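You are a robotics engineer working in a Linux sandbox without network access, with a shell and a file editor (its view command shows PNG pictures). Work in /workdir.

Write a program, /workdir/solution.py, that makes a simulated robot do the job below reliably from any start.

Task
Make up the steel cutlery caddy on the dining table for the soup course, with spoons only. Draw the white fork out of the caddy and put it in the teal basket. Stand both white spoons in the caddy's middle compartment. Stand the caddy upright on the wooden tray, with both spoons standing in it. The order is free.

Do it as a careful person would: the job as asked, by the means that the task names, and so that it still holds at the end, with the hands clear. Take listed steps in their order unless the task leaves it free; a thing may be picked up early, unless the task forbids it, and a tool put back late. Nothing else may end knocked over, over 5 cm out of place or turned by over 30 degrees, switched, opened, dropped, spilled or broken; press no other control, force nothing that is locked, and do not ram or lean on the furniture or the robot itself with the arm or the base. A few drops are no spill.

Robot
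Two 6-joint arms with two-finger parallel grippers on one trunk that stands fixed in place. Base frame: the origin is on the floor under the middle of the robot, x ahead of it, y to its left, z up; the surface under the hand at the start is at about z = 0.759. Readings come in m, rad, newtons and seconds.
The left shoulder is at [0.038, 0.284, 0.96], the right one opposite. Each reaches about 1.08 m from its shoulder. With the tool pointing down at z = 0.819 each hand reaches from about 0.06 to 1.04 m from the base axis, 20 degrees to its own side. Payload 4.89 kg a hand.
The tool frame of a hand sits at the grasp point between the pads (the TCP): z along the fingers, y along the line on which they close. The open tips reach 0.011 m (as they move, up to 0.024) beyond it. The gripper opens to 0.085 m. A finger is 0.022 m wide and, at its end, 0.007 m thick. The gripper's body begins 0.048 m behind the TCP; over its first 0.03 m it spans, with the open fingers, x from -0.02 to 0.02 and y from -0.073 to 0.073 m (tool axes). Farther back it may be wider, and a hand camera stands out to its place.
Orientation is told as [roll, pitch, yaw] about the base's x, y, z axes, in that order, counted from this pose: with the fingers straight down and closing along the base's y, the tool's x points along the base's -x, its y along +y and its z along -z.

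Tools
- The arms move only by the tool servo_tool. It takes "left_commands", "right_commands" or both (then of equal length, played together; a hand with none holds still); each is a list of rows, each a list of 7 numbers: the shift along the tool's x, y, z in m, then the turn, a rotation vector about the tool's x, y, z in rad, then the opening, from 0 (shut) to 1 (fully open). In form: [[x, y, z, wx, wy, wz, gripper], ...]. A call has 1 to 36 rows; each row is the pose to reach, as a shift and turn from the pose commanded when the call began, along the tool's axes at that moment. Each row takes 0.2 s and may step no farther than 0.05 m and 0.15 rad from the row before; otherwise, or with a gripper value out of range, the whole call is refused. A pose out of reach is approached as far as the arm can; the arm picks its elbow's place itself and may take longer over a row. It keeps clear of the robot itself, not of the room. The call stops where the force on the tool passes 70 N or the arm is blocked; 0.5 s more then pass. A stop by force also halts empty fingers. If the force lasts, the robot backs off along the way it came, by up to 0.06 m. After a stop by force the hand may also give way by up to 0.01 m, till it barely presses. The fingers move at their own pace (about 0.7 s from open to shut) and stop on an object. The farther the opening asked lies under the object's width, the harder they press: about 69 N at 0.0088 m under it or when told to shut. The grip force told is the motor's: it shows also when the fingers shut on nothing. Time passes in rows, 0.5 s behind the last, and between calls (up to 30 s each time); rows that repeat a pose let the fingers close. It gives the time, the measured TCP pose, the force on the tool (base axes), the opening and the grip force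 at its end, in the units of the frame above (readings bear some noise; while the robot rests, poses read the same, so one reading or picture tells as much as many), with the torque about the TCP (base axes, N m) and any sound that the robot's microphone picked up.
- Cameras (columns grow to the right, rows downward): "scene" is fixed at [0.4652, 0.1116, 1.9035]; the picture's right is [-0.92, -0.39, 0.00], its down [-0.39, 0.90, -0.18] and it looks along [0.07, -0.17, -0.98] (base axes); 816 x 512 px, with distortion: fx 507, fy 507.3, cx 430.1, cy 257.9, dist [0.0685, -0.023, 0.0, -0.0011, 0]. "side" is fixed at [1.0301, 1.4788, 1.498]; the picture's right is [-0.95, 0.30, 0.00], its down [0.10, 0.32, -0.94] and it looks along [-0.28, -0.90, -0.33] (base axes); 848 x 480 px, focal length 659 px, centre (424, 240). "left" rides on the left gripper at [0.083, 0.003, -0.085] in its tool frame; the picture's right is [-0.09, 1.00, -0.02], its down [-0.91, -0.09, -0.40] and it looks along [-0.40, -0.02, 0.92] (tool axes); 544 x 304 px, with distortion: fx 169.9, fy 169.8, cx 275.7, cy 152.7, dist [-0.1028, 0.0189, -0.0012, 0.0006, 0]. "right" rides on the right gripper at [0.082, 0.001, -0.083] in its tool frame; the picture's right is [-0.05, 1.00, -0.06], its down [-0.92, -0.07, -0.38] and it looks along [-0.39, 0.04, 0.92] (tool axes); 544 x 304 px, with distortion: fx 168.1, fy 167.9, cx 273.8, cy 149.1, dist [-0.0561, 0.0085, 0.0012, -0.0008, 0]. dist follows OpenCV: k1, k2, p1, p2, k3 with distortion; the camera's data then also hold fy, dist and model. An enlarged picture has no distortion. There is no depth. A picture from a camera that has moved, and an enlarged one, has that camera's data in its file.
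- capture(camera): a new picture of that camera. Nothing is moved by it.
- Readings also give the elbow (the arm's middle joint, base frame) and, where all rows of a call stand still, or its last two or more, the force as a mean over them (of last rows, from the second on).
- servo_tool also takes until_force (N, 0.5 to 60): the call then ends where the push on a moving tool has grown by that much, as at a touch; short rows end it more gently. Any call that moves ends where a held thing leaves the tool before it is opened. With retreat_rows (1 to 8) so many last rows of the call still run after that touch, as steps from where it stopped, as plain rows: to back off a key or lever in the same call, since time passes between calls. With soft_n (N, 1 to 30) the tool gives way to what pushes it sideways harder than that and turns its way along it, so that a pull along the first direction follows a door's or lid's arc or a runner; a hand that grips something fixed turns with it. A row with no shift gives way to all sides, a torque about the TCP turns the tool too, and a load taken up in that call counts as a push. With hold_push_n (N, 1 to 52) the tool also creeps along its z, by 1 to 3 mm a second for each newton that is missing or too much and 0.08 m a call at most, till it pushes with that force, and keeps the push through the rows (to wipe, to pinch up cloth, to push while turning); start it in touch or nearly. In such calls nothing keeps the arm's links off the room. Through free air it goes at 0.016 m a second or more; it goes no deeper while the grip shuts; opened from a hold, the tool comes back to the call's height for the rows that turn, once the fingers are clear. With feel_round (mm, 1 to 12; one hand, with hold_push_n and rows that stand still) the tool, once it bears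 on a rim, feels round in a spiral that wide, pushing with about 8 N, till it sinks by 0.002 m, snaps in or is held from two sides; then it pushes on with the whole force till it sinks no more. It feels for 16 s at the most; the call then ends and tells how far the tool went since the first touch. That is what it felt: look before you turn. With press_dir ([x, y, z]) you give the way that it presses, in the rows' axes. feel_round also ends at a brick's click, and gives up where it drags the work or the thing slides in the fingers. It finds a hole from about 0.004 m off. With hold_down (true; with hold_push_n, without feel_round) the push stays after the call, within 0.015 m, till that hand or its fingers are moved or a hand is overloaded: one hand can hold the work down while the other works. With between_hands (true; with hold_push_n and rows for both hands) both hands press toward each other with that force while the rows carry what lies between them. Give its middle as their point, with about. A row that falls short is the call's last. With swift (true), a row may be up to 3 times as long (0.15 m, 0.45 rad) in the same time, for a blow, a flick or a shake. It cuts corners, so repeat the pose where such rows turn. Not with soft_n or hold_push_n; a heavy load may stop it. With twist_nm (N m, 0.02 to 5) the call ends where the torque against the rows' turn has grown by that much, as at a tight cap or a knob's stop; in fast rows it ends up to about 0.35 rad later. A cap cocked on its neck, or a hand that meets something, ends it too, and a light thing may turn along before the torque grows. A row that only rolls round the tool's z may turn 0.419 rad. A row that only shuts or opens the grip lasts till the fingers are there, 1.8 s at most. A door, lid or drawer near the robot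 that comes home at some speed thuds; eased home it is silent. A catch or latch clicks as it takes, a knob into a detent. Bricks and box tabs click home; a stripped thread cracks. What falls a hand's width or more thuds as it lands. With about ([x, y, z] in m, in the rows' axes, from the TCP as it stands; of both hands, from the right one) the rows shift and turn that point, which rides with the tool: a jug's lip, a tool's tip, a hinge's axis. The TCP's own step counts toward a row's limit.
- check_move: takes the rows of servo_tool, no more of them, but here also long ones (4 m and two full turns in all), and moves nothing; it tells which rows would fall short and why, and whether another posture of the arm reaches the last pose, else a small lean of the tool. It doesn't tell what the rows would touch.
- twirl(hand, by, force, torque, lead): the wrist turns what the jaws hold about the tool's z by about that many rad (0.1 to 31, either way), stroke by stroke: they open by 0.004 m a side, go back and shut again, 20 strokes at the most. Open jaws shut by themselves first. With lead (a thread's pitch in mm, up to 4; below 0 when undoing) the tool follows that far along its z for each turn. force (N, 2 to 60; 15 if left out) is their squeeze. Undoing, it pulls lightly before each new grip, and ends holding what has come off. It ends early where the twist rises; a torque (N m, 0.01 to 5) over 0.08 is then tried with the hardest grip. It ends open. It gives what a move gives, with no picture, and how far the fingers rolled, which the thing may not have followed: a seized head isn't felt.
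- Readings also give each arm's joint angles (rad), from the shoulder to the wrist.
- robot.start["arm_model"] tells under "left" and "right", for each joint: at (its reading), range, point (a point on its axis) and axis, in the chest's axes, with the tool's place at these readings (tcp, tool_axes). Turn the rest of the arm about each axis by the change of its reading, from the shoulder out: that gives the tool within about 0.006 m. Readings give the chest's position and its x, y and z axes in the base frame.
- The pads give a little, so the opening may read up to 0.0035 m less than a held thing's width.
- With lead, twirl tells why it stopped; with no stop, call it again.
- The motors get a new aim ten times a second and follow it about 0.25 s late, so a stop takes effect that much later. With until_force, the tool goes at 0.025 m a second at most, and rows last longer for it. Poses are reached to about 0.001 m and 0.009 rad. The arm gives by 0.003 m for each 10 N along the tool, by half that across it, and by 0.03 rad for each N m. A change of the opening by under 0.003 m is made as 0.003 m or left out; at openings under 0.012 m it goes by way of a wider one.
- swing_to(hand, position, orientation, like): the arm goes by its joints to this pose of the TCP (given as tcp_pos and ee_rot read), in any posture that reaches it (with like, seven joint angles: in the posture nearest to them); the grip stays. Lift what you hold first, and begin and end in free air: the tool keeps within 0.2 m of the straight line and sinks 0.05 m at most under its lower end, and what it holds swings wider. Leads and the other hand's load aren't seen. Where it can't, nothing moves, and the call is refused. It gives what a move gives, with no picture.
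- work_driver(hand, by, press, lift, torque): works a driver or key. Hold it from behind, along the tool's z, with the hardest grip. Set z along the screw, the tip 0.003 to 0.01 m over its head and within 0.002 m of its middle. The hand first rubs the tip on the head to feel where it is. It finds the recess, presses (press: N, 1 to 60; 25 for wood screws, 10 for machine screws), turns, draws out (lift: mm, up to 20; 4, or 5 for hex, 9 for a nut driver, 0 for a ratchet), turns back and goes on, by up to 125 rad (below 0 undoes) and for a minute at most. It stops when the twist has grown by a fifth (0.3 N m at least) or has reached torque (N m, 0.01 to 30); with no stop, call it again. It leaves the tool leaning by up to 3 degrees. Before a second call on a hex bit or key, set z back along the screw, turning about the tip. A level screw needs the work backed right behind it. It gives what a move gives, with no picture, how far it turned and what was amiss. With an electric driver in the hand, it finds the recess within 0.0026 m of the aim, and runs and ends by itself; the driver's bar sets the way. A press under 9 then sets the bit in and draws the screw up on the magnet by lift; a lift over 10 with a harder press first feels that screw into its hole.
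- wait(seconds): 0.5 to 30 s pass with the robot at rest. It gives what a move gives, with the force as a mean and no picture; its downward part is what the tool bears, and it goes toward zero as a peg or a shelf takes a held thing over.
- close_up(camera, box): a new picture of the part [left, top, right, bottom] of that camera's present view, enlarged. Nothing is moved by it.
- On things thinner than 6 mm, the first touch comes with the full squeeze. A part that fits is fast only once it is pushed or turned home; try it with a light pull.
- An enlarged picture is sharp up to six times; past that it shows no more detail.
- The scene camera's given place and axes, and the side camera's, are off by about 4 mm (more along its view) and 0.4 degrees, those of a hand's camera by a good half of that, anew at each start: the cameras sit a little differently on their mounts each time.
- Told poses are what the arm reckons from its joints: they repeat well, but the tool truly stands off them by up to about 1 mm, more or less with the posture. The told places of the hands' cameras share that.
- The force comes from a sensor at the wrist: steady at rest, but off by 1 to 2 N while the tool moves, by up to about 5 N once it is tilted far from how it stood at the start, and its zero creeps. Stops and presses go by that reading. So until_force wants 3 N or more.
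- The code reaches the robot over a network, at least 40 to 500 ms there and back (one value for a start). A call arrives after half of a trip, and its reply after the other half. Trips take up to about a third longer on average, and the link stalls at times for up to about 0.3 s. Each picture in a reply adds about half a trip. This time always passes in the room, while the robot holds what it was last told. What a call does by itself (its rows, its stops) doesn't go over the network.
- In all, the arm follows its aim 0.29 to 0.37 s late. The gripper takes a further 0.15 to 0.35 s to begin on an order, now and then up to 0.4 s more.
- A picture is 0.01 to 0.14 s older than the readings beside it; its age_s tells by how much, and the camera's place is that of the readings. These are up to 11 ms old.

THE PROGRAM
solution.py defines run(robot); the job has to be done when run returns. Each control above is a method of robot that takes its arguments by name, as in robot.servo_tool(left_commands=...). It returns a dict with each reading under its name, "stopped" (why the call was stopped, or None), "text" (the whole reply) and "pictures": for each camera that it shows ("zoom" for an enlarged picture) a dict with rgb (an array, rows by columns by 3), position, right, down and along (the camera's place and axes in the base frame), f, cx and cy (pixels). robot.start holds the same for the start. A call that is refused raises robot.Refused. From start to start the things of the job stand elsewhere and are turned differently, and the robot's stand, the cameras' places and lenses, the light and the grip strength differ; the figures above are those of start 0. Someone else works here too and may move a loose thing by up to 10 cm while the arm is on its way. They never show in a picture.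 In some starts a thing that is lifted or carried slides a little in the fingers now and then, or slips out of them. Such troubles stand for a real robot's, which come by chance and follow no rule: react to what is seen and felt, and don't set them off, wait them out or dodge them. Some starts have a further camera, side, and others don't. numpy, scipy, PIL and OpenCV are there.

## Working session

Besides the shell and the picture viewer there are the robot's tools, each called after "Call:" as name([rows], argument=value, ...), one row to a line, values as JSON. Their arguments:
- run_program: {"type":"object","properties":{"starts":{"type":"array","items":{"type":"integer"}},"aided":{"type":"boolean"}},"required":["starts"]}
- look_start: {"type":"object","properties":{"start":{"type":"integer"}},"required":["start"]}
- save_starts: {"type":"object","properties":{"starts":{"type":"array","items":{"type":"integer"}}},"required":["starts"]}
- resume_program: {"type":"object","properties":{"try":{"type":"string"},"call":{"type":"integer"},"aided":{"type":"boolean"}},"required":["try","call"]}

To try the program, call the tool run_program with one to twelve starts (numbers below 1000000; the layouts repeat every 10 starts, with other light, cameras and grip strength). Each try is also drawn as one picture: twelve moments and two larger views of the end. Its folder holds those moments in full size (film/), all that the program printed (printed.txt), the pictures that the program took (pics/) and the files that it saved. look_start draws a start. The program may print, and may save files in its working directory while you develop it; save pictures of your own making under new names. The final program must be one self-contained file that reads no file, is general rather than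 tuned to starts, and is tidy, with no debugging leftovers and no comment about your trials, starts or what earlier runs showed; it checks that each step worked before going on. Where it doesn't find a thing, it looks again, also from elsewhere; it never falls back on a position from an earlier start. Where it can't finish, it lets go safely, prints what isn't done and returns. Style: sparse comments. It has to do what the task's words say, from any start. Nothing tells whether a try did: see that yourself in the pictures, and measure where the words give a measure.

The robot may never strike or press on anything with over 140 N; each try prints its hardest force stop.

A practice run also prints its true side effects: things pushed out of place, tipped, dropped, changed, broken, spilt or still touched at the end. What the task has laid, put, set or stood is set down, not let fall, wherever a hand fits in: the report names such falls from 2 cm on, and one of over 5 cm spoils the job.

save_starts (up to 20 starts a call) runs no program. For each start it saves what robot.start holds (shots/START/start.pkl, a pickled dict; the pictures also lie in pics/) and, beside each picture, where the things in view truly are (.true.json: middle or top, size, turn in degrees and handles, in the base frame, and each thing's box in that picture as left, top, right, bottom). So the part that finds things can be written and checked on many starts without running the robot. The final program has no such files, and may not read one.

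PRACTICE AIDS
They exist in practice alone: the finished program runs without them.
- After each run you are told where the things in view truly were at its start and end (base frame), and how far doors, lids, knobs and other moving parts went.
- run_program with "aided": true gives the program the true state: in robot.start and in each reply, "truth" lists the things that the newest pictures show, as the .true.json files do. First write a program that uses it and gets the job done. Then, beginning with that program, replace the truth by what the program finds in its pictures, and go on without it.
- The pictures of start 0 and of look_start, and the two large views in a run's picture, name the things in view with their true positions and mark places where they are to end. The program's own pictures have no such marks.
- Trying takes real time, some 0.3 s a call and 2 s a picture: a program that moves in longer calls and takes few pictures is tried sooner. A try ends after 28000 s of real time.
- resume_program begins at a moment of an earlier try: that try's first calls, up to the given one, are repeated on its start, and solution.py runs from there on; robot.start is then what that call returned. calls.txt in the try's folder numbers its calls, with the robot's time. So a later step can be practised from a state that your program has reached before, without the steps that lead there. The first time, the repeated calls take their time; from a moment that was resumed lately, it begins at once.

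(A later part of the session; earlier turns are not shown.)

```bash
cd /workdir && ls && wc -l src/*.py && cat build.sh && cat src/head.py src/things.py
```

```text
__pycache__
build.sh
ih.py
mont.py
pf.py
pics
pv.py
rep.py
runs
shots
show.sh
solution.py
sp.py
src
src_v0
src_v1
start0
t1.py
t10.py
t2.py
t3.py
t4.py
t4all.sh
t5.py
t6.py
t7.py
t8.py
t9.py
truth.py
util.py
v
w.py
   137 src/arm.py
    51 src/dbg.py
    28 src/e1.py
    60 src/e2.py
    66 src/e3.py
    38 src/e4.py
    23 src/e5.py
    57 src/e6.py
    17 src/e7.py
   215 src/find.py
    83 src/head.py
   513 src/job.py
   204 src/plan.py
   292 src/things.py
   209 src/view.py
  1993 total
#!/bin/sh
cd /workdir; cat src/head.py src/things.py src/view.py src/find.py src/arm.py src/plan.py src/job.py src/dbg.py $@ > solution.py; python3 -m py_compile solution.py
"""Make up the cutlery caddy: fork into the basket, spoons into the middle compartment, caddy onto the tray."""
import functools
import heapq
import itertools
from collections import Counter, namedtuple

import cv2
import numpy as np
from scipy.spatial.transform import Rotation

UP = np.array([0.0, 0.0, 1.0])
FINGERS_DOWN = np.diag([-1.0, 1.0, -1.0])
FULL_OPEN = 0.085
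TABLE_HEIGHT = 0.76
rad = np.radians


class Setback(Exception):
    """A step did not work out; the table has to be looked over again."""


# ---------------------------------------------------------------- geometry

def unit(v):
    return v / (np.linalg.norm(v, axis=-1, keepdims=True) + 1e-12)


def turn(vector):
    return cv2.Rodrigues(np.asarray(vector, float))[0]


def turn_vector(matrix):
    return Rotation.from_matrix(matrix).as_rotvec()


def wrap(angle):
    return (angle + np.pi) % (2 * np.pi) - np.pi


def heading(angle):
    return np.array([np.cos(angle), np.sin(angle), 0.0])


def pose(position=(0, 0, 0), axes=np.eye(3)):
    out = np.eye(4)
    out[:3, :3], out[:3, 3] = axes, position
    return out


def flat_pose(x, y, z, yaw):
    return pose((x, y, z), turn(UP * yaw))


def yaw_of(frame):
    return np.arctan2(frame[1, 0], frame[0, 0])


def inverse(frame):
    return pose(-frame[:3, 3] @ frame[:3, :3], frame[:3, :3].T)


def apply(frame, points):
    return np.asarray(points) @ frame[:3, :3].T + frame[:3, 3]


def shifted(frame, shift):
    return pose(frame[:3, 3] + shift, frame[:3, :3])


def backed(tool, distance):
    return shifted(tool, -distance * tool[:3, 2])


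def tool_axes(yaw, lean=(0, 0, 0)):
    return turn(UP * yaw) @ turn(lean) @ FINGERS_DOWN


def yaw_and_lean(axes):
    hinge = np.array([axes[1, 2], -axes[0, 2], 0.0])
    lean = unit(hinge) * np.arctan2(np.linalg.norm(hinge), -axes[2, 2])
    yaw = yaw_of(turn(-lean) @ axes @ FINGERS_DOWN)
    return yaw, lean @ turn(UP * yaw)


def chain(start, end, radius, count):
    """Balls (x, y, z, radius) along a line."""
    return np.column_stack([np.linspace(start, end, count), np.full(count, radius)])


def place_balls(frame, balls):
    return np.column_stack([apply(frame, balls[:, :3]), balls[:, 3]])


def lowest(balls):
    return np.min(balls[:, 2] - balls[:, 3])


def gap(thing, balls):
    return np.min(thing.distance(balls[:, :3]) - balls[:, 3])


def beyond(*overhangs):
    """Signed distance to a block, from how far a point lies past each of its faces."""
    overhangs = np.array(overhangs)
    return np.linalg.norm(np.maximum(overhangs, 0), axis=0) + np.minimum(overhangs.max(axis=0), 0)


# ---------------------------------------------------------------- the things

def brightness(rgb):
    return rgb.mean(axis=-1)


def colour_balance(rgb, more, less):
    return 100 * (rgb[..., more] - rgb[..., less]) / (rgb[..., more] + rgb[..., less] + 12)


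class Vessel:
    """An open box. Its frame lies at the middle of its foot, x along its length."""

    SIGNED, CONTRAST = True, 2.0

    def __init__(self, frame, size=None):
        self.frame = frame
        self.size = np.array(self.SIZE if size is None else size)

    def at(self, frame):
        return type(self)(frame, self.size)

    def outside(self, local):
        """How far points of its own frame lie outside its outline, seen from above."""
        half = self.size / 2 - self.CORNER
        return beyond(np.abs(local[..., 0]) - half[0], np.abs(local[..., 1]) - half[1]) - self.CORNER

    def covers(self, points, margin=0.0):
        return self.outside(apply(inverse(self.frame), points)) < margin

    def rim_height(self, local):
        return np.full(len(local), self.size[2])

    def distance(self, points):
        local = apply(inverse(self.frame), points)
        outside = self.outside(local)
        return beyond(np.abs(outside + self.WALL / 2) - self.WALL / 2, local[:, 2] - self.rim_height(local))

    def rim(self, count=96, inset=0.0):
        """Points round the rim in its own frame, counter-clockwise."""
        half, radius = self.size / 2 - self.CORNER, self.CORNER - inset
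        path = np.array([half * np.sign(heading(rad(quarter + 45))) + radius * heading(rad(quarter + step))
                         for quarter in range(0, 360, 90) for step in range(0, 91, 10)])
        points = resample(path, count)
        points[:, 2] = self.rim_height(points)
        return points

    def outline(self, eye):
        """Where its colour ends as seen from the eye: at the rim, or lower on the walls that face the eye."""
        top, low = self.rim(), self.rim(inset=self.LIP)
        low[:, 2] = self.size[2] - self.SKIRT
        along = tangents(top * (1, 1, 0))
        outward = np.cross(along, UP)
        sight = apply(inverse(self.frame), eye) - top
        facing = np.sum(outward * sight, axis=1) / sight[:, 2] > self.LIP / self.SKIRT
        return np.where(facing[:, None], low, top), along

    def corners(self, margin=0.0, low=0.0, high=0.0):
        half = self.size / 2 + margin
        box = itertools.product((-half[0], half[0]), (-half[1], half[1]), (low, self.size[2] + high))
        return apply(self.frame, list(box))

    def strayed(self, other):
        return np.linalg.norm(self.corners() - self.at(other.frame).corners(), axis=1).max()


class Caddy(Vessel):
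    NAME = "caddy"
    SIZE, CORNER, WALL, FLOOR, SKIRT, LIP = (0.184, 0.090, 0.125), 0.022, 0.0045, 0.009, 0.006, 0.0
    DIVIDER, DIVIDER_DROP = 0.0285, 0.012
    BERTH = 0.025

    @staticmethod
    def tint(rgb):
        grey = brightness(rgb)
        return -60 * np.sqrt(np.maximum(grey / np.percentile(grey, 92), 0.12))

    @staticmethod
    def mask(rgb):
        grey = brightness(rgb)
        return grey < 0.2 * np.percentile(grey[::4, ::4], 90)

    def distance(self, points):
        local = apply(inverse(self.frame), points)
        divider = beyond(np.abs(np.abs(local[:, 0]) - self.DIVIDER) - 0.0015, np.abs(local[:, 1]) - self.size[1] / 2,
                         local[:, 2] - self.size[2] + self.DIVIDER_DROP)
        return np.minimum(super().distance(points), divider)

    def compartment(self, local):
        """-1 or 1 for the ends, 0 for the middle."""
        return np.sign(local[..., 0]) * (np.abs(local[..., 0]) > self.DIVIDER)

    def shows(self, local, eye):
        """Whether points of its own frame can be seen from the eye, past its walls and dividers."""
        sight = apply(inverse(self.frame), eye) - local
        sight = sight / sight[..., 2:]
        depth = self.size[2] - local[..., 2:]
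        through_rim = (depth[..., 0] < 0) | (self.outside(local + sight * depth) < -self.WALL)
        over_dividers = local + sight * np.maximum(depth - self.DIVIDER_DROP, 0)
        return through_rim & (self.compartment(over_dividers) == self.compartment(local))

    def balls(self):
        ring = self.rim(48, 0.005)[:, :2]
        return np.array([[*p, z, 0.005] for z in np.linspace(0.005, self.size[2] - 0.005, 4) for p in ring])


class Basket(Vessel):
    NAME = "basket"
    SIZE, CORNER, WALL, FLOOR, SKIRT, LIP = (0.208, 0.128, 0.115), 0.019, 0.0065, 0.004, 0.112, 0.004

    @staticmethod
    def tint(rgb):
        return np.clip(colour_balance(rgb, 1, 0), 0, 32)

    @staticmethod
    def mask(rgb):
        return (Basket.tint(rgb) > 14) & (rgb[..., 2] > 0.8 * rgb[..., 1]) & (rgb[..., 2] < 1.55 * rgb[..., 1])


class Tray(Vessel):
    NAME = "tray"
    SIZE, CORNER, WALL, FLOOR, SKIRT, LIP = (0.46, 0.305, 0.04), 0.002, 0.011, 0.009, 0.04, 0.0
    HANDLE = 0.018

    @staticmethod
    def tint(rgb):
        return np.clip(colour_balance(rgb, 0, 2), 0, 24)

    @staticmethod
    def mask(rgb):
        return Tray.tint(rgb) > 16

    def rim_height(self, local):
        at_end = np.abs(local[:, 0]) > self.size[0] / 2 - 0.05
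        return self.size[2] + self.HANDLE * at_end * np.clip((self.size[1] / 2 - np.abs(local[:, 1])) / 0.07, 0, 1)


def resample(path, count):
    """Evenly spaced points on a closed path."""
    path = np.vstack([path, path[:1]])
    length = np.concatenate([[0], np.cumsum(np.linalg.norm(np.diff(path, axis=0), axis=1))])
    marks = np.linspace(0, length[-1], count, endpoint=False)
    return np.column_stack([np.interp(marks, length, column) for column in path.T])


def tangents(path):
    return unit(np.roll(path, -1, axis=0) - np.roll(path, 1, axis=0))


class Piece:
    """A piece of cutlery. Its frame lies under the end of its handle, x towards its head, z out of its hollow side.

    EDGE is half of its outline and ARCH the height of that outline, both in mm from the handle's end.
    """

    SIGNED, CONTRAST = False, 0.3
    BERTH = 0.008
    tint = staticmethod(brightness)

    def __init__(self, frame, match=0.0):
        self.frame, self.match = frame, match

    def at(self, frame):
        return type(self)(frame, self.match)

    @classmethod
    def spine(cls, along):
        along = np.asarray(along)
        return np.stack([along, 0 * along, np.interp(along, *np.transpose(cls.ARCH) / 1000)], axis=-1)

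    @classmethod
    def width(cls, along):
        edge = np.array(cls.EDGE) / 1000
        return 2 * np.interp(along, *edge[:edge[:, 0].argmax() + 1].T)

    @classmethod
    @functools.lru_cache(maxsize=None)
    def outline(cls, count=140):
        half = np.array(cls.EDGE) / 1000
        flat = resample(np.vstack([half, half[::-1] * (1, -1)]), count)
        points = cls.spine(flat[:, 0]) + np.outer(flat[:, 1], (0, 1, 0))
        return points, tangents(points)

    @classmethod
    @functools.lru_cache(maxsize=None)
    def surface(cls):
        """Points spread over its neck and head, and the share of that area for which each stands."""
        along, across = np.repeat(np.linspace(0.08, cls.LENGTH - 0.003, 15), 4), np.tile((-0.4, -0.13, 0.13, 0.4), 15)
        width = cls.width(along)
        return cls.spine(along) + np.outer(across * width, (0, 1, 0)), width / width.sum()

    @classmethod
    @functools.lru_cache(maxsize=None)
    def balls(cls):
        keel = chain((cls.HEAD - 0.008, 0, 0.0015), (cls.HEAD + 0.008, 0, 0.0015), 0.0012, 4)
        return np.vstack([np.column_stack([cls.outline(70)[0], np.full(70, 0.0012)]), keel])

    @classmethod
    def face_down(cls):
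        """Its frame when it lies hollow side down, in the frame that it has hollow side up."""
        axes = turn((0, cls.FACE_DOWN_SLOPE, 0)) @ np.diag([1.0, -1.0, -1.0])
        return pose((0, 0, 0.0012 - (cls.outline()[0] @ axes[2]).min()), axes)

    @classmethod
    def faces(cls):
        return np.eye(4), cls.face_down()

    def lying_face(self):
        return self.faces()[int(self.frame[2, 2] < 0)]

    def point(self, along):
        return apply(self.frame, self.spine(along))

    def middle(self):
        return self.point(self.LENGTH / 2)

    def points(self, count=40):
        return apply(self.frame, self.outline(count)[0])

    def distance(self, points):
        local = apply(inverse(self.frame), points)
        along = np.clip(local[:, 0], 0, self.LENGTH)
        off = np.abs(local - self.spine(along))
        return beyond(off[:, 0], off[:, 1] - self.width(along) / 2, off[:, 2] - 0.0015)


class Spoon(Piece):
    NAME = "spoon"
    LENGTH, HEAD, FACE_DOWN_SLOPE = 0.157, 0.130, -0.02
    EDGE = ((0, 0), (1.5, 3.5), (4, 5.4), (8, 6.3), (15, 6.4), (35, 6), (60, 5), (85, 3.9), (98, 4), (103, 4.7),
            (107, 7.5), (112, 12), (116, 14.3), (120, 15.8), (125, 16.8), (130, 17.1), (138, 16.2), (146, 13),
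            (153, 7.8), (156, 3.5), (157, 0))
    ARCH = ((0, 1.2), (16, 2), (41, 4.8), (66, 7.9), (85, 9.6), (97, 9.7), (106, 9.1), (130, 10), (157, 11.1))


class Fork(Piece):
    NAME = "fork"
    LENGTH, HEAD, FACE_DOWN_SLOPE = 0.164, 0.130, -0.088
    EDGE = ((0, 0), (1.5, 3.8), (4, 5.7), (9, 6.6), (15, 6.7), (35, 6.2), (60, 5), (85, 3.7), (95, 3.7), (103, 4.6),
            (108, 7.2), (114, 10.2), (121, 11.9), (130, 12.3), (140, 11.7), (152, 10.7), (164, 8.7), (150, 7.2),
            (128, 7.3), (128, 5.6), (150, 4.8), (164, 2.8), (150, 1.1), (128, 0.8))
    ARCH = ((0, 1.8), (30, 3.7), (60, 7.3), (85, 9.4), (97, 9.1), (105, 6.4), (118, 4), (128, 3.4), (140, 3.6),
            (153, 5.8), (164, 10.7))


def tip_reach(opening):
    """How far the finger tips stand out beyond the TCP."""
    return np.sqrt(0.057 ** 2 - (opening / 2 - 0.006) ** 2) - 0.033


@functools.lru_cache(maxsize=None)
def hand_balls(opening):
    """The gripper and its camera as balls in the tool frame."""
    half, tip = opening / 2, tip_reach(opening)
    knuckle = [np.interp(opening, (0, 0.035, 0.085), v) for v in ((0.056, 0.061, 0.063), (-0.064, -0.073, -0.088))]
    finger = [chain((x, half + 0.0035, tip - inset), (x, half + 0.0035, tip - 0.036), 0.0035, 8)
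              for x, inset in ((0.0025, 0.0035), (0.0075, 0.004))]
    finger += [chain((0.01, half + 0.001, tip - 0.001), (0.01, half + 0.006, tip - 0.001), 0.001, 2),
               chain((0.004, half + 0.009, tip - 0.011), (0.004, half + 0.009, tip - 0.04), 0.0045, 6),
               chain((0.007, half + 0.009, tip - 0.041), (0.007, half + 0.026, tip - 0.051), 0.006, 5),
               chain((0.01, half + 0.007, tip - 0.052), (0.014, 0.013, -0.077), 0.0065, 7),
               chain((0.009, half + 0.026, tip - 0.051), (0.009, *knuckle), 0.007, 13),
               chain((0, 0.01, -0.064), (0, 0.027, -0.083), 0.015, 3)]
    body = [[*(0.0275 * heading(a) - 0.112 * UP), 0.01] for a in np.arange(0, 6.2, 0.45)]
    return np.vstack([np.vstack(finger) * (x, y, 1, 1) for x in (1, -1) for y in (1, -1)] + [
        body, chain((0, 0, -0.14), (0, 0, -0.26), 0.041, 7), chain((-0.04, 0, -0.097), (-0.04, 0, -0.107), 0.023, 2),
        chain((0.045, 0, -0.118), (0.065, 0, -0.108), 0.009, 3), [[0.081, 0, -0.1, 0.022]]])
```

```bash
cd /workdir && cat src/arm.py src/plan.py
```

```text
# ---------------------------------------------------------------- arms

class Arm:
    """One arm: its kinematics in the elbow-up posture, its readings and its moves."""

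    def __init__(self, robot, name):
        self.robot, self.name = robot, name
        self.side = 1.0 if name == "left" else -1.0
        model = robot.start["arm_model"][name]
        point, normal = np.array(model["point"]), np.array(model["axis"][1])
        in_plane = point - np.outer(point @ normal, normal)
        self.base = point[0] + robot.start["chest position"]
        self.upper = np.linalg.norm(in_plane[3] - in_plane[1])
        self.fore = np.linalg.norm(in_plane[4] - in_plane[3])
        self.offset = (point[5] - point[0]) @ normal
        self.link = abs((point[6] - point[5]) @ model["axis"][5])
        self.length = abs((model["tcp"] - point[5]) @ model["axis"][6])
        self.limits = np.delete(model["range"], 2, axis=0)
        self.read(robot.start)
        self.opening, self.load = FULL_OPEN, None

    def read(self, reply):
        axes = Rotation.from_euler("xyz", reply[self.name + "_ee_rot"]).as_matrix() @ FINGERS_DOWN
        self.tool = pose(reply[self.name + "_tcp_pos"], axes)
        self.width = reply[self.name + "_width"]
        self.squeeze = reply[self.name + "_grasp_force"]
        self.force = np.array(reply.get(self.name + "_mean force", reply[self.name + "_wrist_force"]))
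        self.stopped = reply["stopped"]

    def solve(self, tool):
        """Joint angles and the places of elbow and wrist joints, or None out of reach."""
        along = tool[:3, 2]
        wrist = tool[:3, 3] - self.length * along - self.base
        span = np.hypot(wrist[0], wrist[1])
        if span < abs(self.offset) + 0.08:
            return None
        bearing = np.arctan2(wrist[1], wrist[0]) - np.arcsin(self.offset / span)
        out, normal = heading(bearing), heading(bearing + np.pi / 2)
        pitch = np.arctan2(along @ out, -along[2])
        link = out * np.cos(pitch) + UP * np.sin(pitch)
        knee = wrist - self.link * link
        reach, rise = knee @ out, knee[2]
        cosine = (reach ** 2 + rise ** 2 - self.upper ** 2 - self.fore ** 2) / (2 * self.upper * self.fore)
        if abs(cosine) >= 1:
            return None
        bend = np.arccos(cosine)
        lift = np.arctan2(reach, rise) - np.arctan2(self.fore * np.sin(bend), self.upper + self.fore * cosine)
        roll = np.arctan2(-link @ tool[:3, 1], -link @ tool[:3, 0])
        angles = np.array([-self.side * bearing, lift, bend, lift + bend + pitch,
                           np.arccos(np.clip(-self.side * along @ normal, -1, 1)), self.side * roll])
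        elbow = self.upper * (out * np.sin(lift) + UP * np.cos(lift))
        return angles, self.base + np.array([elbow, knee - self.offset * normal, knee, wrist])

    def slack(self, tool):
        """How far the joints stay from their ends at this pose, in rad; below 0 it is not to be used."""
        solved = self.solve(tool)
        if solved is None:
            return -1.0
        keep = np.array([0.3, 0.1, 0.25, 0.1, 0.1, 0.04])
        return min(np.min(solved[0] - self.limits[:, 0] - keep), np.min(self.limits[:, 1] - keep - solved[0]))

    def line(self, start, goal):
        """The straight way between two poses as a function of 0..1, rolling the way that the wrist can."""
        (yaw0, lean0), (yaw1, lean1) = yaw_and_lean(start[:3, :3]), yaw_and_lean(goal[:3, :3])
        spin = wrap(yaw1 - yaw0)
        first, last = self.solve(start), self.solve(goal)
        if first and last:
            change = last[0] - first[0]
            spin += 2 * np.pi * np.round((self.side * (change[5] - change[0]) - spin) / (2 * np.pi))
        shift = goal[:3, 3] - start[:3, 3]

        def at(t):
            return pose(start[:3, 3] + t * shift, tool_axes(yaw0 + t * spin, lean0 + t * (lean1 - lean0)))
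        return at, np.linalg.norm(shift), abs(spin) + np.linalg.norm(lean1 - lean0)

    def commands(self, poses):
        rows = [np.zeros(7)]
        for step in inverse(self.tool) @ np.array(poses):
            spin = turn_vector(step[:3, :3])
            spin = min(spin, spin - 2 * np.pi * unit(spin), key=lambda same: np.linalg.norm(same - rows[-1][3:6]))
            rows.append(np.array([*step[:3, 3], *spin, self.opening / FULL_OPEN]))
        return {self.name + "_commands": np.array(rows[1:]).tolist()}

    def play(self, poses, **options):
        self.read(self.robot.servo_tool(**self.commands(poses), **options))
        return not self.stopped and self.short_of(poses[-1]) < 0.008

    def move(self, *goals, speed=0.2, spin=0.6, **options):
        """Go through the goals, easing in and out of each call; False where the move was stopped or fell short."""
        legs = [self.line(start, goal) for start, goal in zip((self.tool, *goals), goals)]
        times = np.cumsum([0] + [max(distance / speed, angle / spin, 0.001) for _, distance, angle in legs])
        longest = 6.6 if sum(leg[2] for leg in legs) < 2.8 else min(6.6, 2.8 / spin)
        calls = np.linspace(0, times[-1], int(times[-1] / longest) + 2)
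        for begin, end in zip(calls, calls[1:]):
            rows = np.arange(int((end - begin) / 0.2) + 3)
            pace = np.minimum(np.minimum(rows, rows[::-1]) + 1, 3)
            marks = np.interp(begin + (end - begin) * np.cumsum(pace) / pace.sum(), times, range(len(times))) - 1e-9
            if not self.play([legs[int(mark)][0](mark % 1) for mark in marks], **options):
                return False
        return True

    def feel(self, *goals, force=4.0, speed=0.025):
        return self.move(*goals, speed=speed, spin=0.3, until_force=force)

    def short_of(self, goal):
        return np.linalg.norm(goal[:3, 3] - self.tool[:3, 3])

    def near(self, goal, distance, angle):
        return self.short_of(goal) < distance and self.line(self.tool, goal)[2] < angle

    def can_follow(self, poses):
        """Whether the robot's own check finds this way in reach and clear of its body."""
        picks = np.linspace(0, len(poses) - 1, min(len(poses), 36)).round().astype(int)
        try:
            reply = self.robot.check_move(**self.commands([poses[i] for i in picks]))
        except self.robot.Refused:
            return False
        return "would fall short" not in reply["text"]

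    def balls(self, tool, opening):
        """The hand and the links next to it."""
        solved = self.solve(tool)
        joints = solved[1] if solved else []
        links = [chain(a, b, 0.058, count) for a, b, count in zip(joints, joints[1:], (9, 3, 3))]
        return np.vstack([place_balls(tool, hand_balls(round(opening, 3))), *links])

    def holds(self):
        return self.width > self.opening + 0.0012

    def grip(self, opening):
        self.opening = float(np.clip(opening, 0, FULL_OPEN))
        self.play([self.tool] * 4)

    def parking(self):
        return pose((0.36, self.side * 0.62, self.base[2] + 0.2), tool_axes(self.side * 0.6))



# ---------------------------------------------------------------- grasps, places and ways

Grasp = namedtuple("Grasp", "tool width opening cost")
Spot = namedtuple("Spot", "frame cost")
Errand = namedtuple("Errand", "cost arm grasp way origin goal spot spots")
SQUEEZE, RELEASE, STANDOFF = 0.0055, 0.004, 0.05
AWKWARD = 7.0
OVER_ALL = 0.19
EMPTY_AT = (OVER_ALL, 0.15)
CARRIED_AT = {None: (0.03, 0.08, 0.145), Basket: (0.14, 0.18), Caddy: (0.14, 0.18), Tray: (0.07, 0.09, 0.145)}


def pinch(piece, face, along, tilt, bite=None):
    """A pinch by the edges in the piece's frame, and the width that it takes.

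    The hand tilts towards the head, its camera on the handle's side. The pads end at the given place along the piece
    and reach past it by the bite, or down to the table.
    """
    spine = apply(face, piece.spine(along))
    width = round(piece.width(along - np.array([0, 0.007, 0.014])).max() + 0.001, 4)
    depth = (spine[2] if bite is None else bite) / np.cos(tilt)
    axes = turn((0, tilt, 0)) @ FINGERS_DOWN
    return inverse(face) @ pose(spine - axes @ (-0.011, 0, tip_reach(width) - depth), axes), width


def piece_grasps(piece, lying):
    """Pinches for carrying it head up. The waist is best: there the squeeze can't drive it out of the fingers."""
    grasps = []
    faces, bites = ([piece.lying_face()], [None]) if lying else (piece.faces(), (0.012, 0.009, 0.006))
    places, tilts = {0.095: 0.0, 0.1: 0.3, 0.14: 2 * AWKWARD}, rad(np.arange(0, 61 if lying else 73, 6))
    for (along, cost), face, tilt, bite in itertools.product(places.items(), faces, tilts, bites):
        tool, width = pinch(piece, face, along, tilt, bite)
        cost += 0 if lying else 150 * (bites[0] - bite)
        grasps += [Grasp(tool, width, width + 0.013, cost), Grasp(tool, width, width + 0.008, cost + 0.4)]
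    return grasps


def makeshift_grasps(piece):
    """Pinches anywhere on a lying piece, good enough to move it just above the table."""
    grasps = []
    places = {0.095: 0.0, 0.075: 0.2, 0.05: 0.6, 0.03: 1.0, 0.015: 1.5, 0.14: 1.5}
    for (along, cost), tilt, flip in itertools.product(places.items(), rad([0, 20, 40]), (0, np.pi)):
        tool, width = pinch(piece, piece.lying_face(), along, tilt)
        if piece.frame[2, 2] < 0:
            cost = 20 * abs(along - 0.06)
        grasps.append(Grasp(tool @ pose(axes=turn(UP * flip)), width, width + 0.015, cost + tilt + flip / 5))
    return grasps


def caddy_grasps(caddy):
    """Pinches on a long wall or a divider, in the caddy's frame."""
    wall, top = (caddy.size[1] - caddy.WALL) / 2, caddy.size[2]
    places = [((x, side * wall, top - 0.008), 0, 0.004) for side in (1, -1) for x in (0, 0.047, -0.047)]
    places += [((side * caddy.DIVIDER, y, top - 0.013), 90, 0.003) for side in (1, -1) for y in (0, 0.014, -0.014)]
    return [Grasp(pose(place, tool_axes(rad(yaw + flip)) @ turn((0, lean, 0))), width, 0.018,
                  20 * np.hypot(*place[:2]) + 15 * abs(np.dot(place, heading(rad(yaw)))) + yaw / 200 + abs(lean))
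            for place, yaw, width in places for flip in (0, 180) for lean in rad([0, 15, -15, 30, -30])]


def reared(degrees):
    return pose(axes=turn((0, -rad(degrees), 0)))


def caddy_spots(caddy, spoon):
    """Frames of a spoon with its handle on the middle compartment's floor and its bowl against a side, or nearly.

    The dividers are the better sides: between them it stays steep even if its handle slides.
    """
    walls, balls, spots = caddy.at(np.eye(4)), spoon.balls(), []
    for yaw, aside, face in itertools.product((0, 90, 180, 270), (-0.018, -0.008, 0.0, 0.008, 0.018), spoon.faces()):
        foot = flat_pose(0, 0, caddy.FLOOR, rad(yaw)) @ pose((-0.022, aside, 0))
        while gap(walls, place_balls(foot @ reared(73) @ face, balls)) > 0.001:
            foot = foot @ pose((0.0005, 0, 0))
        for steeper, short in itertools.product((2, 5, 8), (0.0, 0.005, 0.01)):
            stance = reared(73 + steeper) @ face
            frame = shifted(foot @ stance, (short - lowest(place_balls(stance, balls))) * UP)
            spots.append(Spot(frame, AWKWARD * bool(yaw % 180) + 0.1 * steeper + 30 * abs(aside) + 60 * short))
    return spots


def basket_spots(basket, fork):
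    """Frames of a fork along the basket with its handle on the floor; the flatter, the better."""
    balls, spots = fork.balls(), []
    for yaw, slope, x, face in itertools.product((0, np.pi), range(11, 31), (0.0, -0.012), fork.faces()):
        frame = flat_pose(0, 0, 0, yaw) @ pose((x, 0, 0)) @ reared(slope) @ pose((-fork.LENGTH / 2, 0, 0)) @ face
        frame[2, 3] += basket.FLOOR - lowest(place_balls(frame, balls))
        spots.append(Spot(frame, 0.3 * (slope - 24)))
    return spots


def tray_spots(tray, caddy):
    """Frames of the caddy well inside the tray's rim; the nearer its middle, the better."""
    rim, spots = caddy.rim(24), []
    for x, y, yaw in itertools.product(np.linspace(-0.14, 0.14, 9), np.linspace(-0.072, 0.072, 7), range(0, 360, 30)):
        frame = flat_pose(x, y, tray.FLOOR, rad(yaw))
        room = -tray.outside(apply(frame, rim)).max() - tray.WALL
        if room > 0.016:
            spots.append(Spot(frame, 4 * np.hypot(x, y) + 0.015 / room))
    return spots


def table_spots(space, piece, bed, wanted):
    """Frames of a piece lying between the other things, and so on the table, where one of the wanted holds gets at it."""
    vessels = [thing for thing in space.things if isinstance(thing, Vessel)]
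    marks = [apply(bed, [(0.02, 0, 0), (0.11, 0, 0)])] + [v.corners(-0.1 * isinstance(v, Tray)) for v in vessels]
    hull = cv2.convexHull(np.vstack(marks)[:, :2].astype(np.float32))
    spots, steps = [], np.arange(-0.32, 0.33, 0.04)
    for x, y, yaw in itertools.product(steps, steps, rad(np.arange(-180, 180, 30))):
        frame = bed @ flat_pose(0.08 + x, y, 0, yaw) @ pose((-0.08, 0, 0))
        frame[2, 3] = space.level
        line = apply(frame, np.linspace((0, 0, 0), (piece.LENGTH, 0, 0), 5))
        inside = min(cv2.pointPolygonTest(hull, tuple(point[:2]), True) for point in line[::3])
        if inside > -0.01 and not any(vessel.covers(line, 0.04).any() for vessel in vessels):
            frame = frame @ piece.lying_face()
            effort = min(cost + space.effort(arm, frame @ grasp.tool, 0.06) for arm, grasp, cost in wanted)
            spots.append(Spot(frame, 3 * effort + 3 * np.hypot(x, y) + 15 * max(0.45 - line[-1, 0], 0)
                              + 15 * max(0.06 - inside, 0)))
    return sorted((spot for spot in spots if np.isfinite(spot.cost)), key=lambda spot: spot.cost)[:80]


def carried(load, start, goal):
    """Both poses with the lean in which the load is carried: the one in which a piece hangs more steeply."""
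    steeper = start if (start @ load.frame)[2, 0] > (goal @ load.frame)[2, 0] + 0.2 else goal
    lean = yaw_and_lean(steeper[:3, :3])[1]
    return [pose(tool[:3, 3], tool_axes(yaw_and_lean(tool[:3, :3])[0], lean)) for tool in (start, goal)]


def cheapest_first(options, further_cost):
    """The options (cost, ...) in the order of their whole cost, which is worked out only as far as needed."""
    priced = []
    for number, (cost, *option) in enumerate(sorted(options, key=lambda option: option[0])):
        while priced and priced[0][0] <= cost:
            yield heapq.heappop(priced)[::2]
        cost += further_cost(*option)
        if np.isfinite(cost):
            heapq.heappush(priced, (cost, number, option))
    yield from (entry[::2] for entry in sorted(priced))


class Space:
    """The table and the things on it that an arm has to keep clear of."""

    def __init__(self, level, things):
        self.level, self.things = level, things

    def gaps(self, balls):
        return np.array([gap(thing, balls) for thing in self.things] or [1.0])

    def tightness(self, balls):
        gaps = self.gaps(balls)
        return np.sum(0.004 / (0.001 + gaps)) if gaps.min() > 0 else np.inf

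    def effort(self, arm, tool, opening):
        """How awkward it is for the hand to get to this pose and away again; infinite where it can't."""
        lean = np.arccos(np.clip(-tool[2, 2], -1, 1))
        if lean > rad(62) or arm.slack(tool) < 0:
            return np.inf
        slack = min(arm.slack(tool), arm.slack(shifted(backed(tool, STANDOFF), 0.05 * UP)))
        balls = arm.balls(tool, opening)
        tightness = self.tightness(balls)
        if slack < 0 or np.isinf(tightness) or lowest(balls) < self.level - 0.003:
            return np.inf
        near = balls[balls[:, 2] - balls[:, 3] < self.level + OVER_ALL]
        swept = [near + (*step * way, 0) for way in (UP, -tool[:3, 2]) for step in (0.012, 0.028, STANDOFF)]
        if self.gaps(np.vstack(swept)).min() < 0:
            return np.inf
        return tightness + 0.5 * np.exp(-slack / 0.15) + 0.35 * lean ** 4

    def raised(self, tool, opening, load, height):
        """The pose lifted until the hand and its load are that high over the table."""
        low = lowest(place_balls(tool, hand_balls(round(opening, 3))))
        if load is not None:
            low = min(low, lowest(place_balls(tool @ load.frame, load.balls())))
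        return shifted(tool, UP * max(self.level + height - low, 0))

    def passable(self, arm, tool, opening, load):
        if arm.slack(tool) < -0.02 or self.gaps(arm.balls(tool, opening)).min() < 0.01:
            return False
        return load is None or self.gaps(place_balls(tool @ load.frame, load.balls())).min() > load.BERTH

    def ways(self, arm, start, goal, opening, load=None, heights=EMPTY_AT):
        """Clear ways from above the start to above the goal."""
        if load is not None:
            yield from self.arcs(arm, *carried(load, start, goal), opening, load, heights)
        yield from self.arcs(arm, start, goal, opening, load, heights)

    def arcs(self, arm, start, goal, opening, load, heights):
        """The lowest and straightest come first, but a spoon goes round the basket if it can."""
        line, distance, angle = arm.line(start, goal)
        steps = np.linspace(0, 1, 2 + int(max(distance / 0.04, angle / 0.25)))
        aside = unit(np.cross(goal[:3, 3] - start[:3, 3], UP)) * min(distance, 0.3)
        shunned = [thing for thing in self.things if isinstance(thing, Basket) and isinstance(load, Spoon)]
        last_resorts = []
        for height, bulge in itertools.product(heights, (0, 0.2, -0.2, 0.4, -0.4, 0.7, -0.7)):
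            way = [self.raised(shifted(line(t), aside * bulge * np.sin(np.pi * t)), opening, load, height) for t in steps]
            if all(self.passable(arm, tool, opening, load) for tool in way[:0:-1]):
                risky = any(thing.covers(tool[:3, 3], 0.02) for thing in shunned for tool in way[2:-2])
                if risky or (load is not None and abs(bulge) > 0.5):
                    last_resorts.append(way)
                else:
                    yield way
        yield from last_resorts
```

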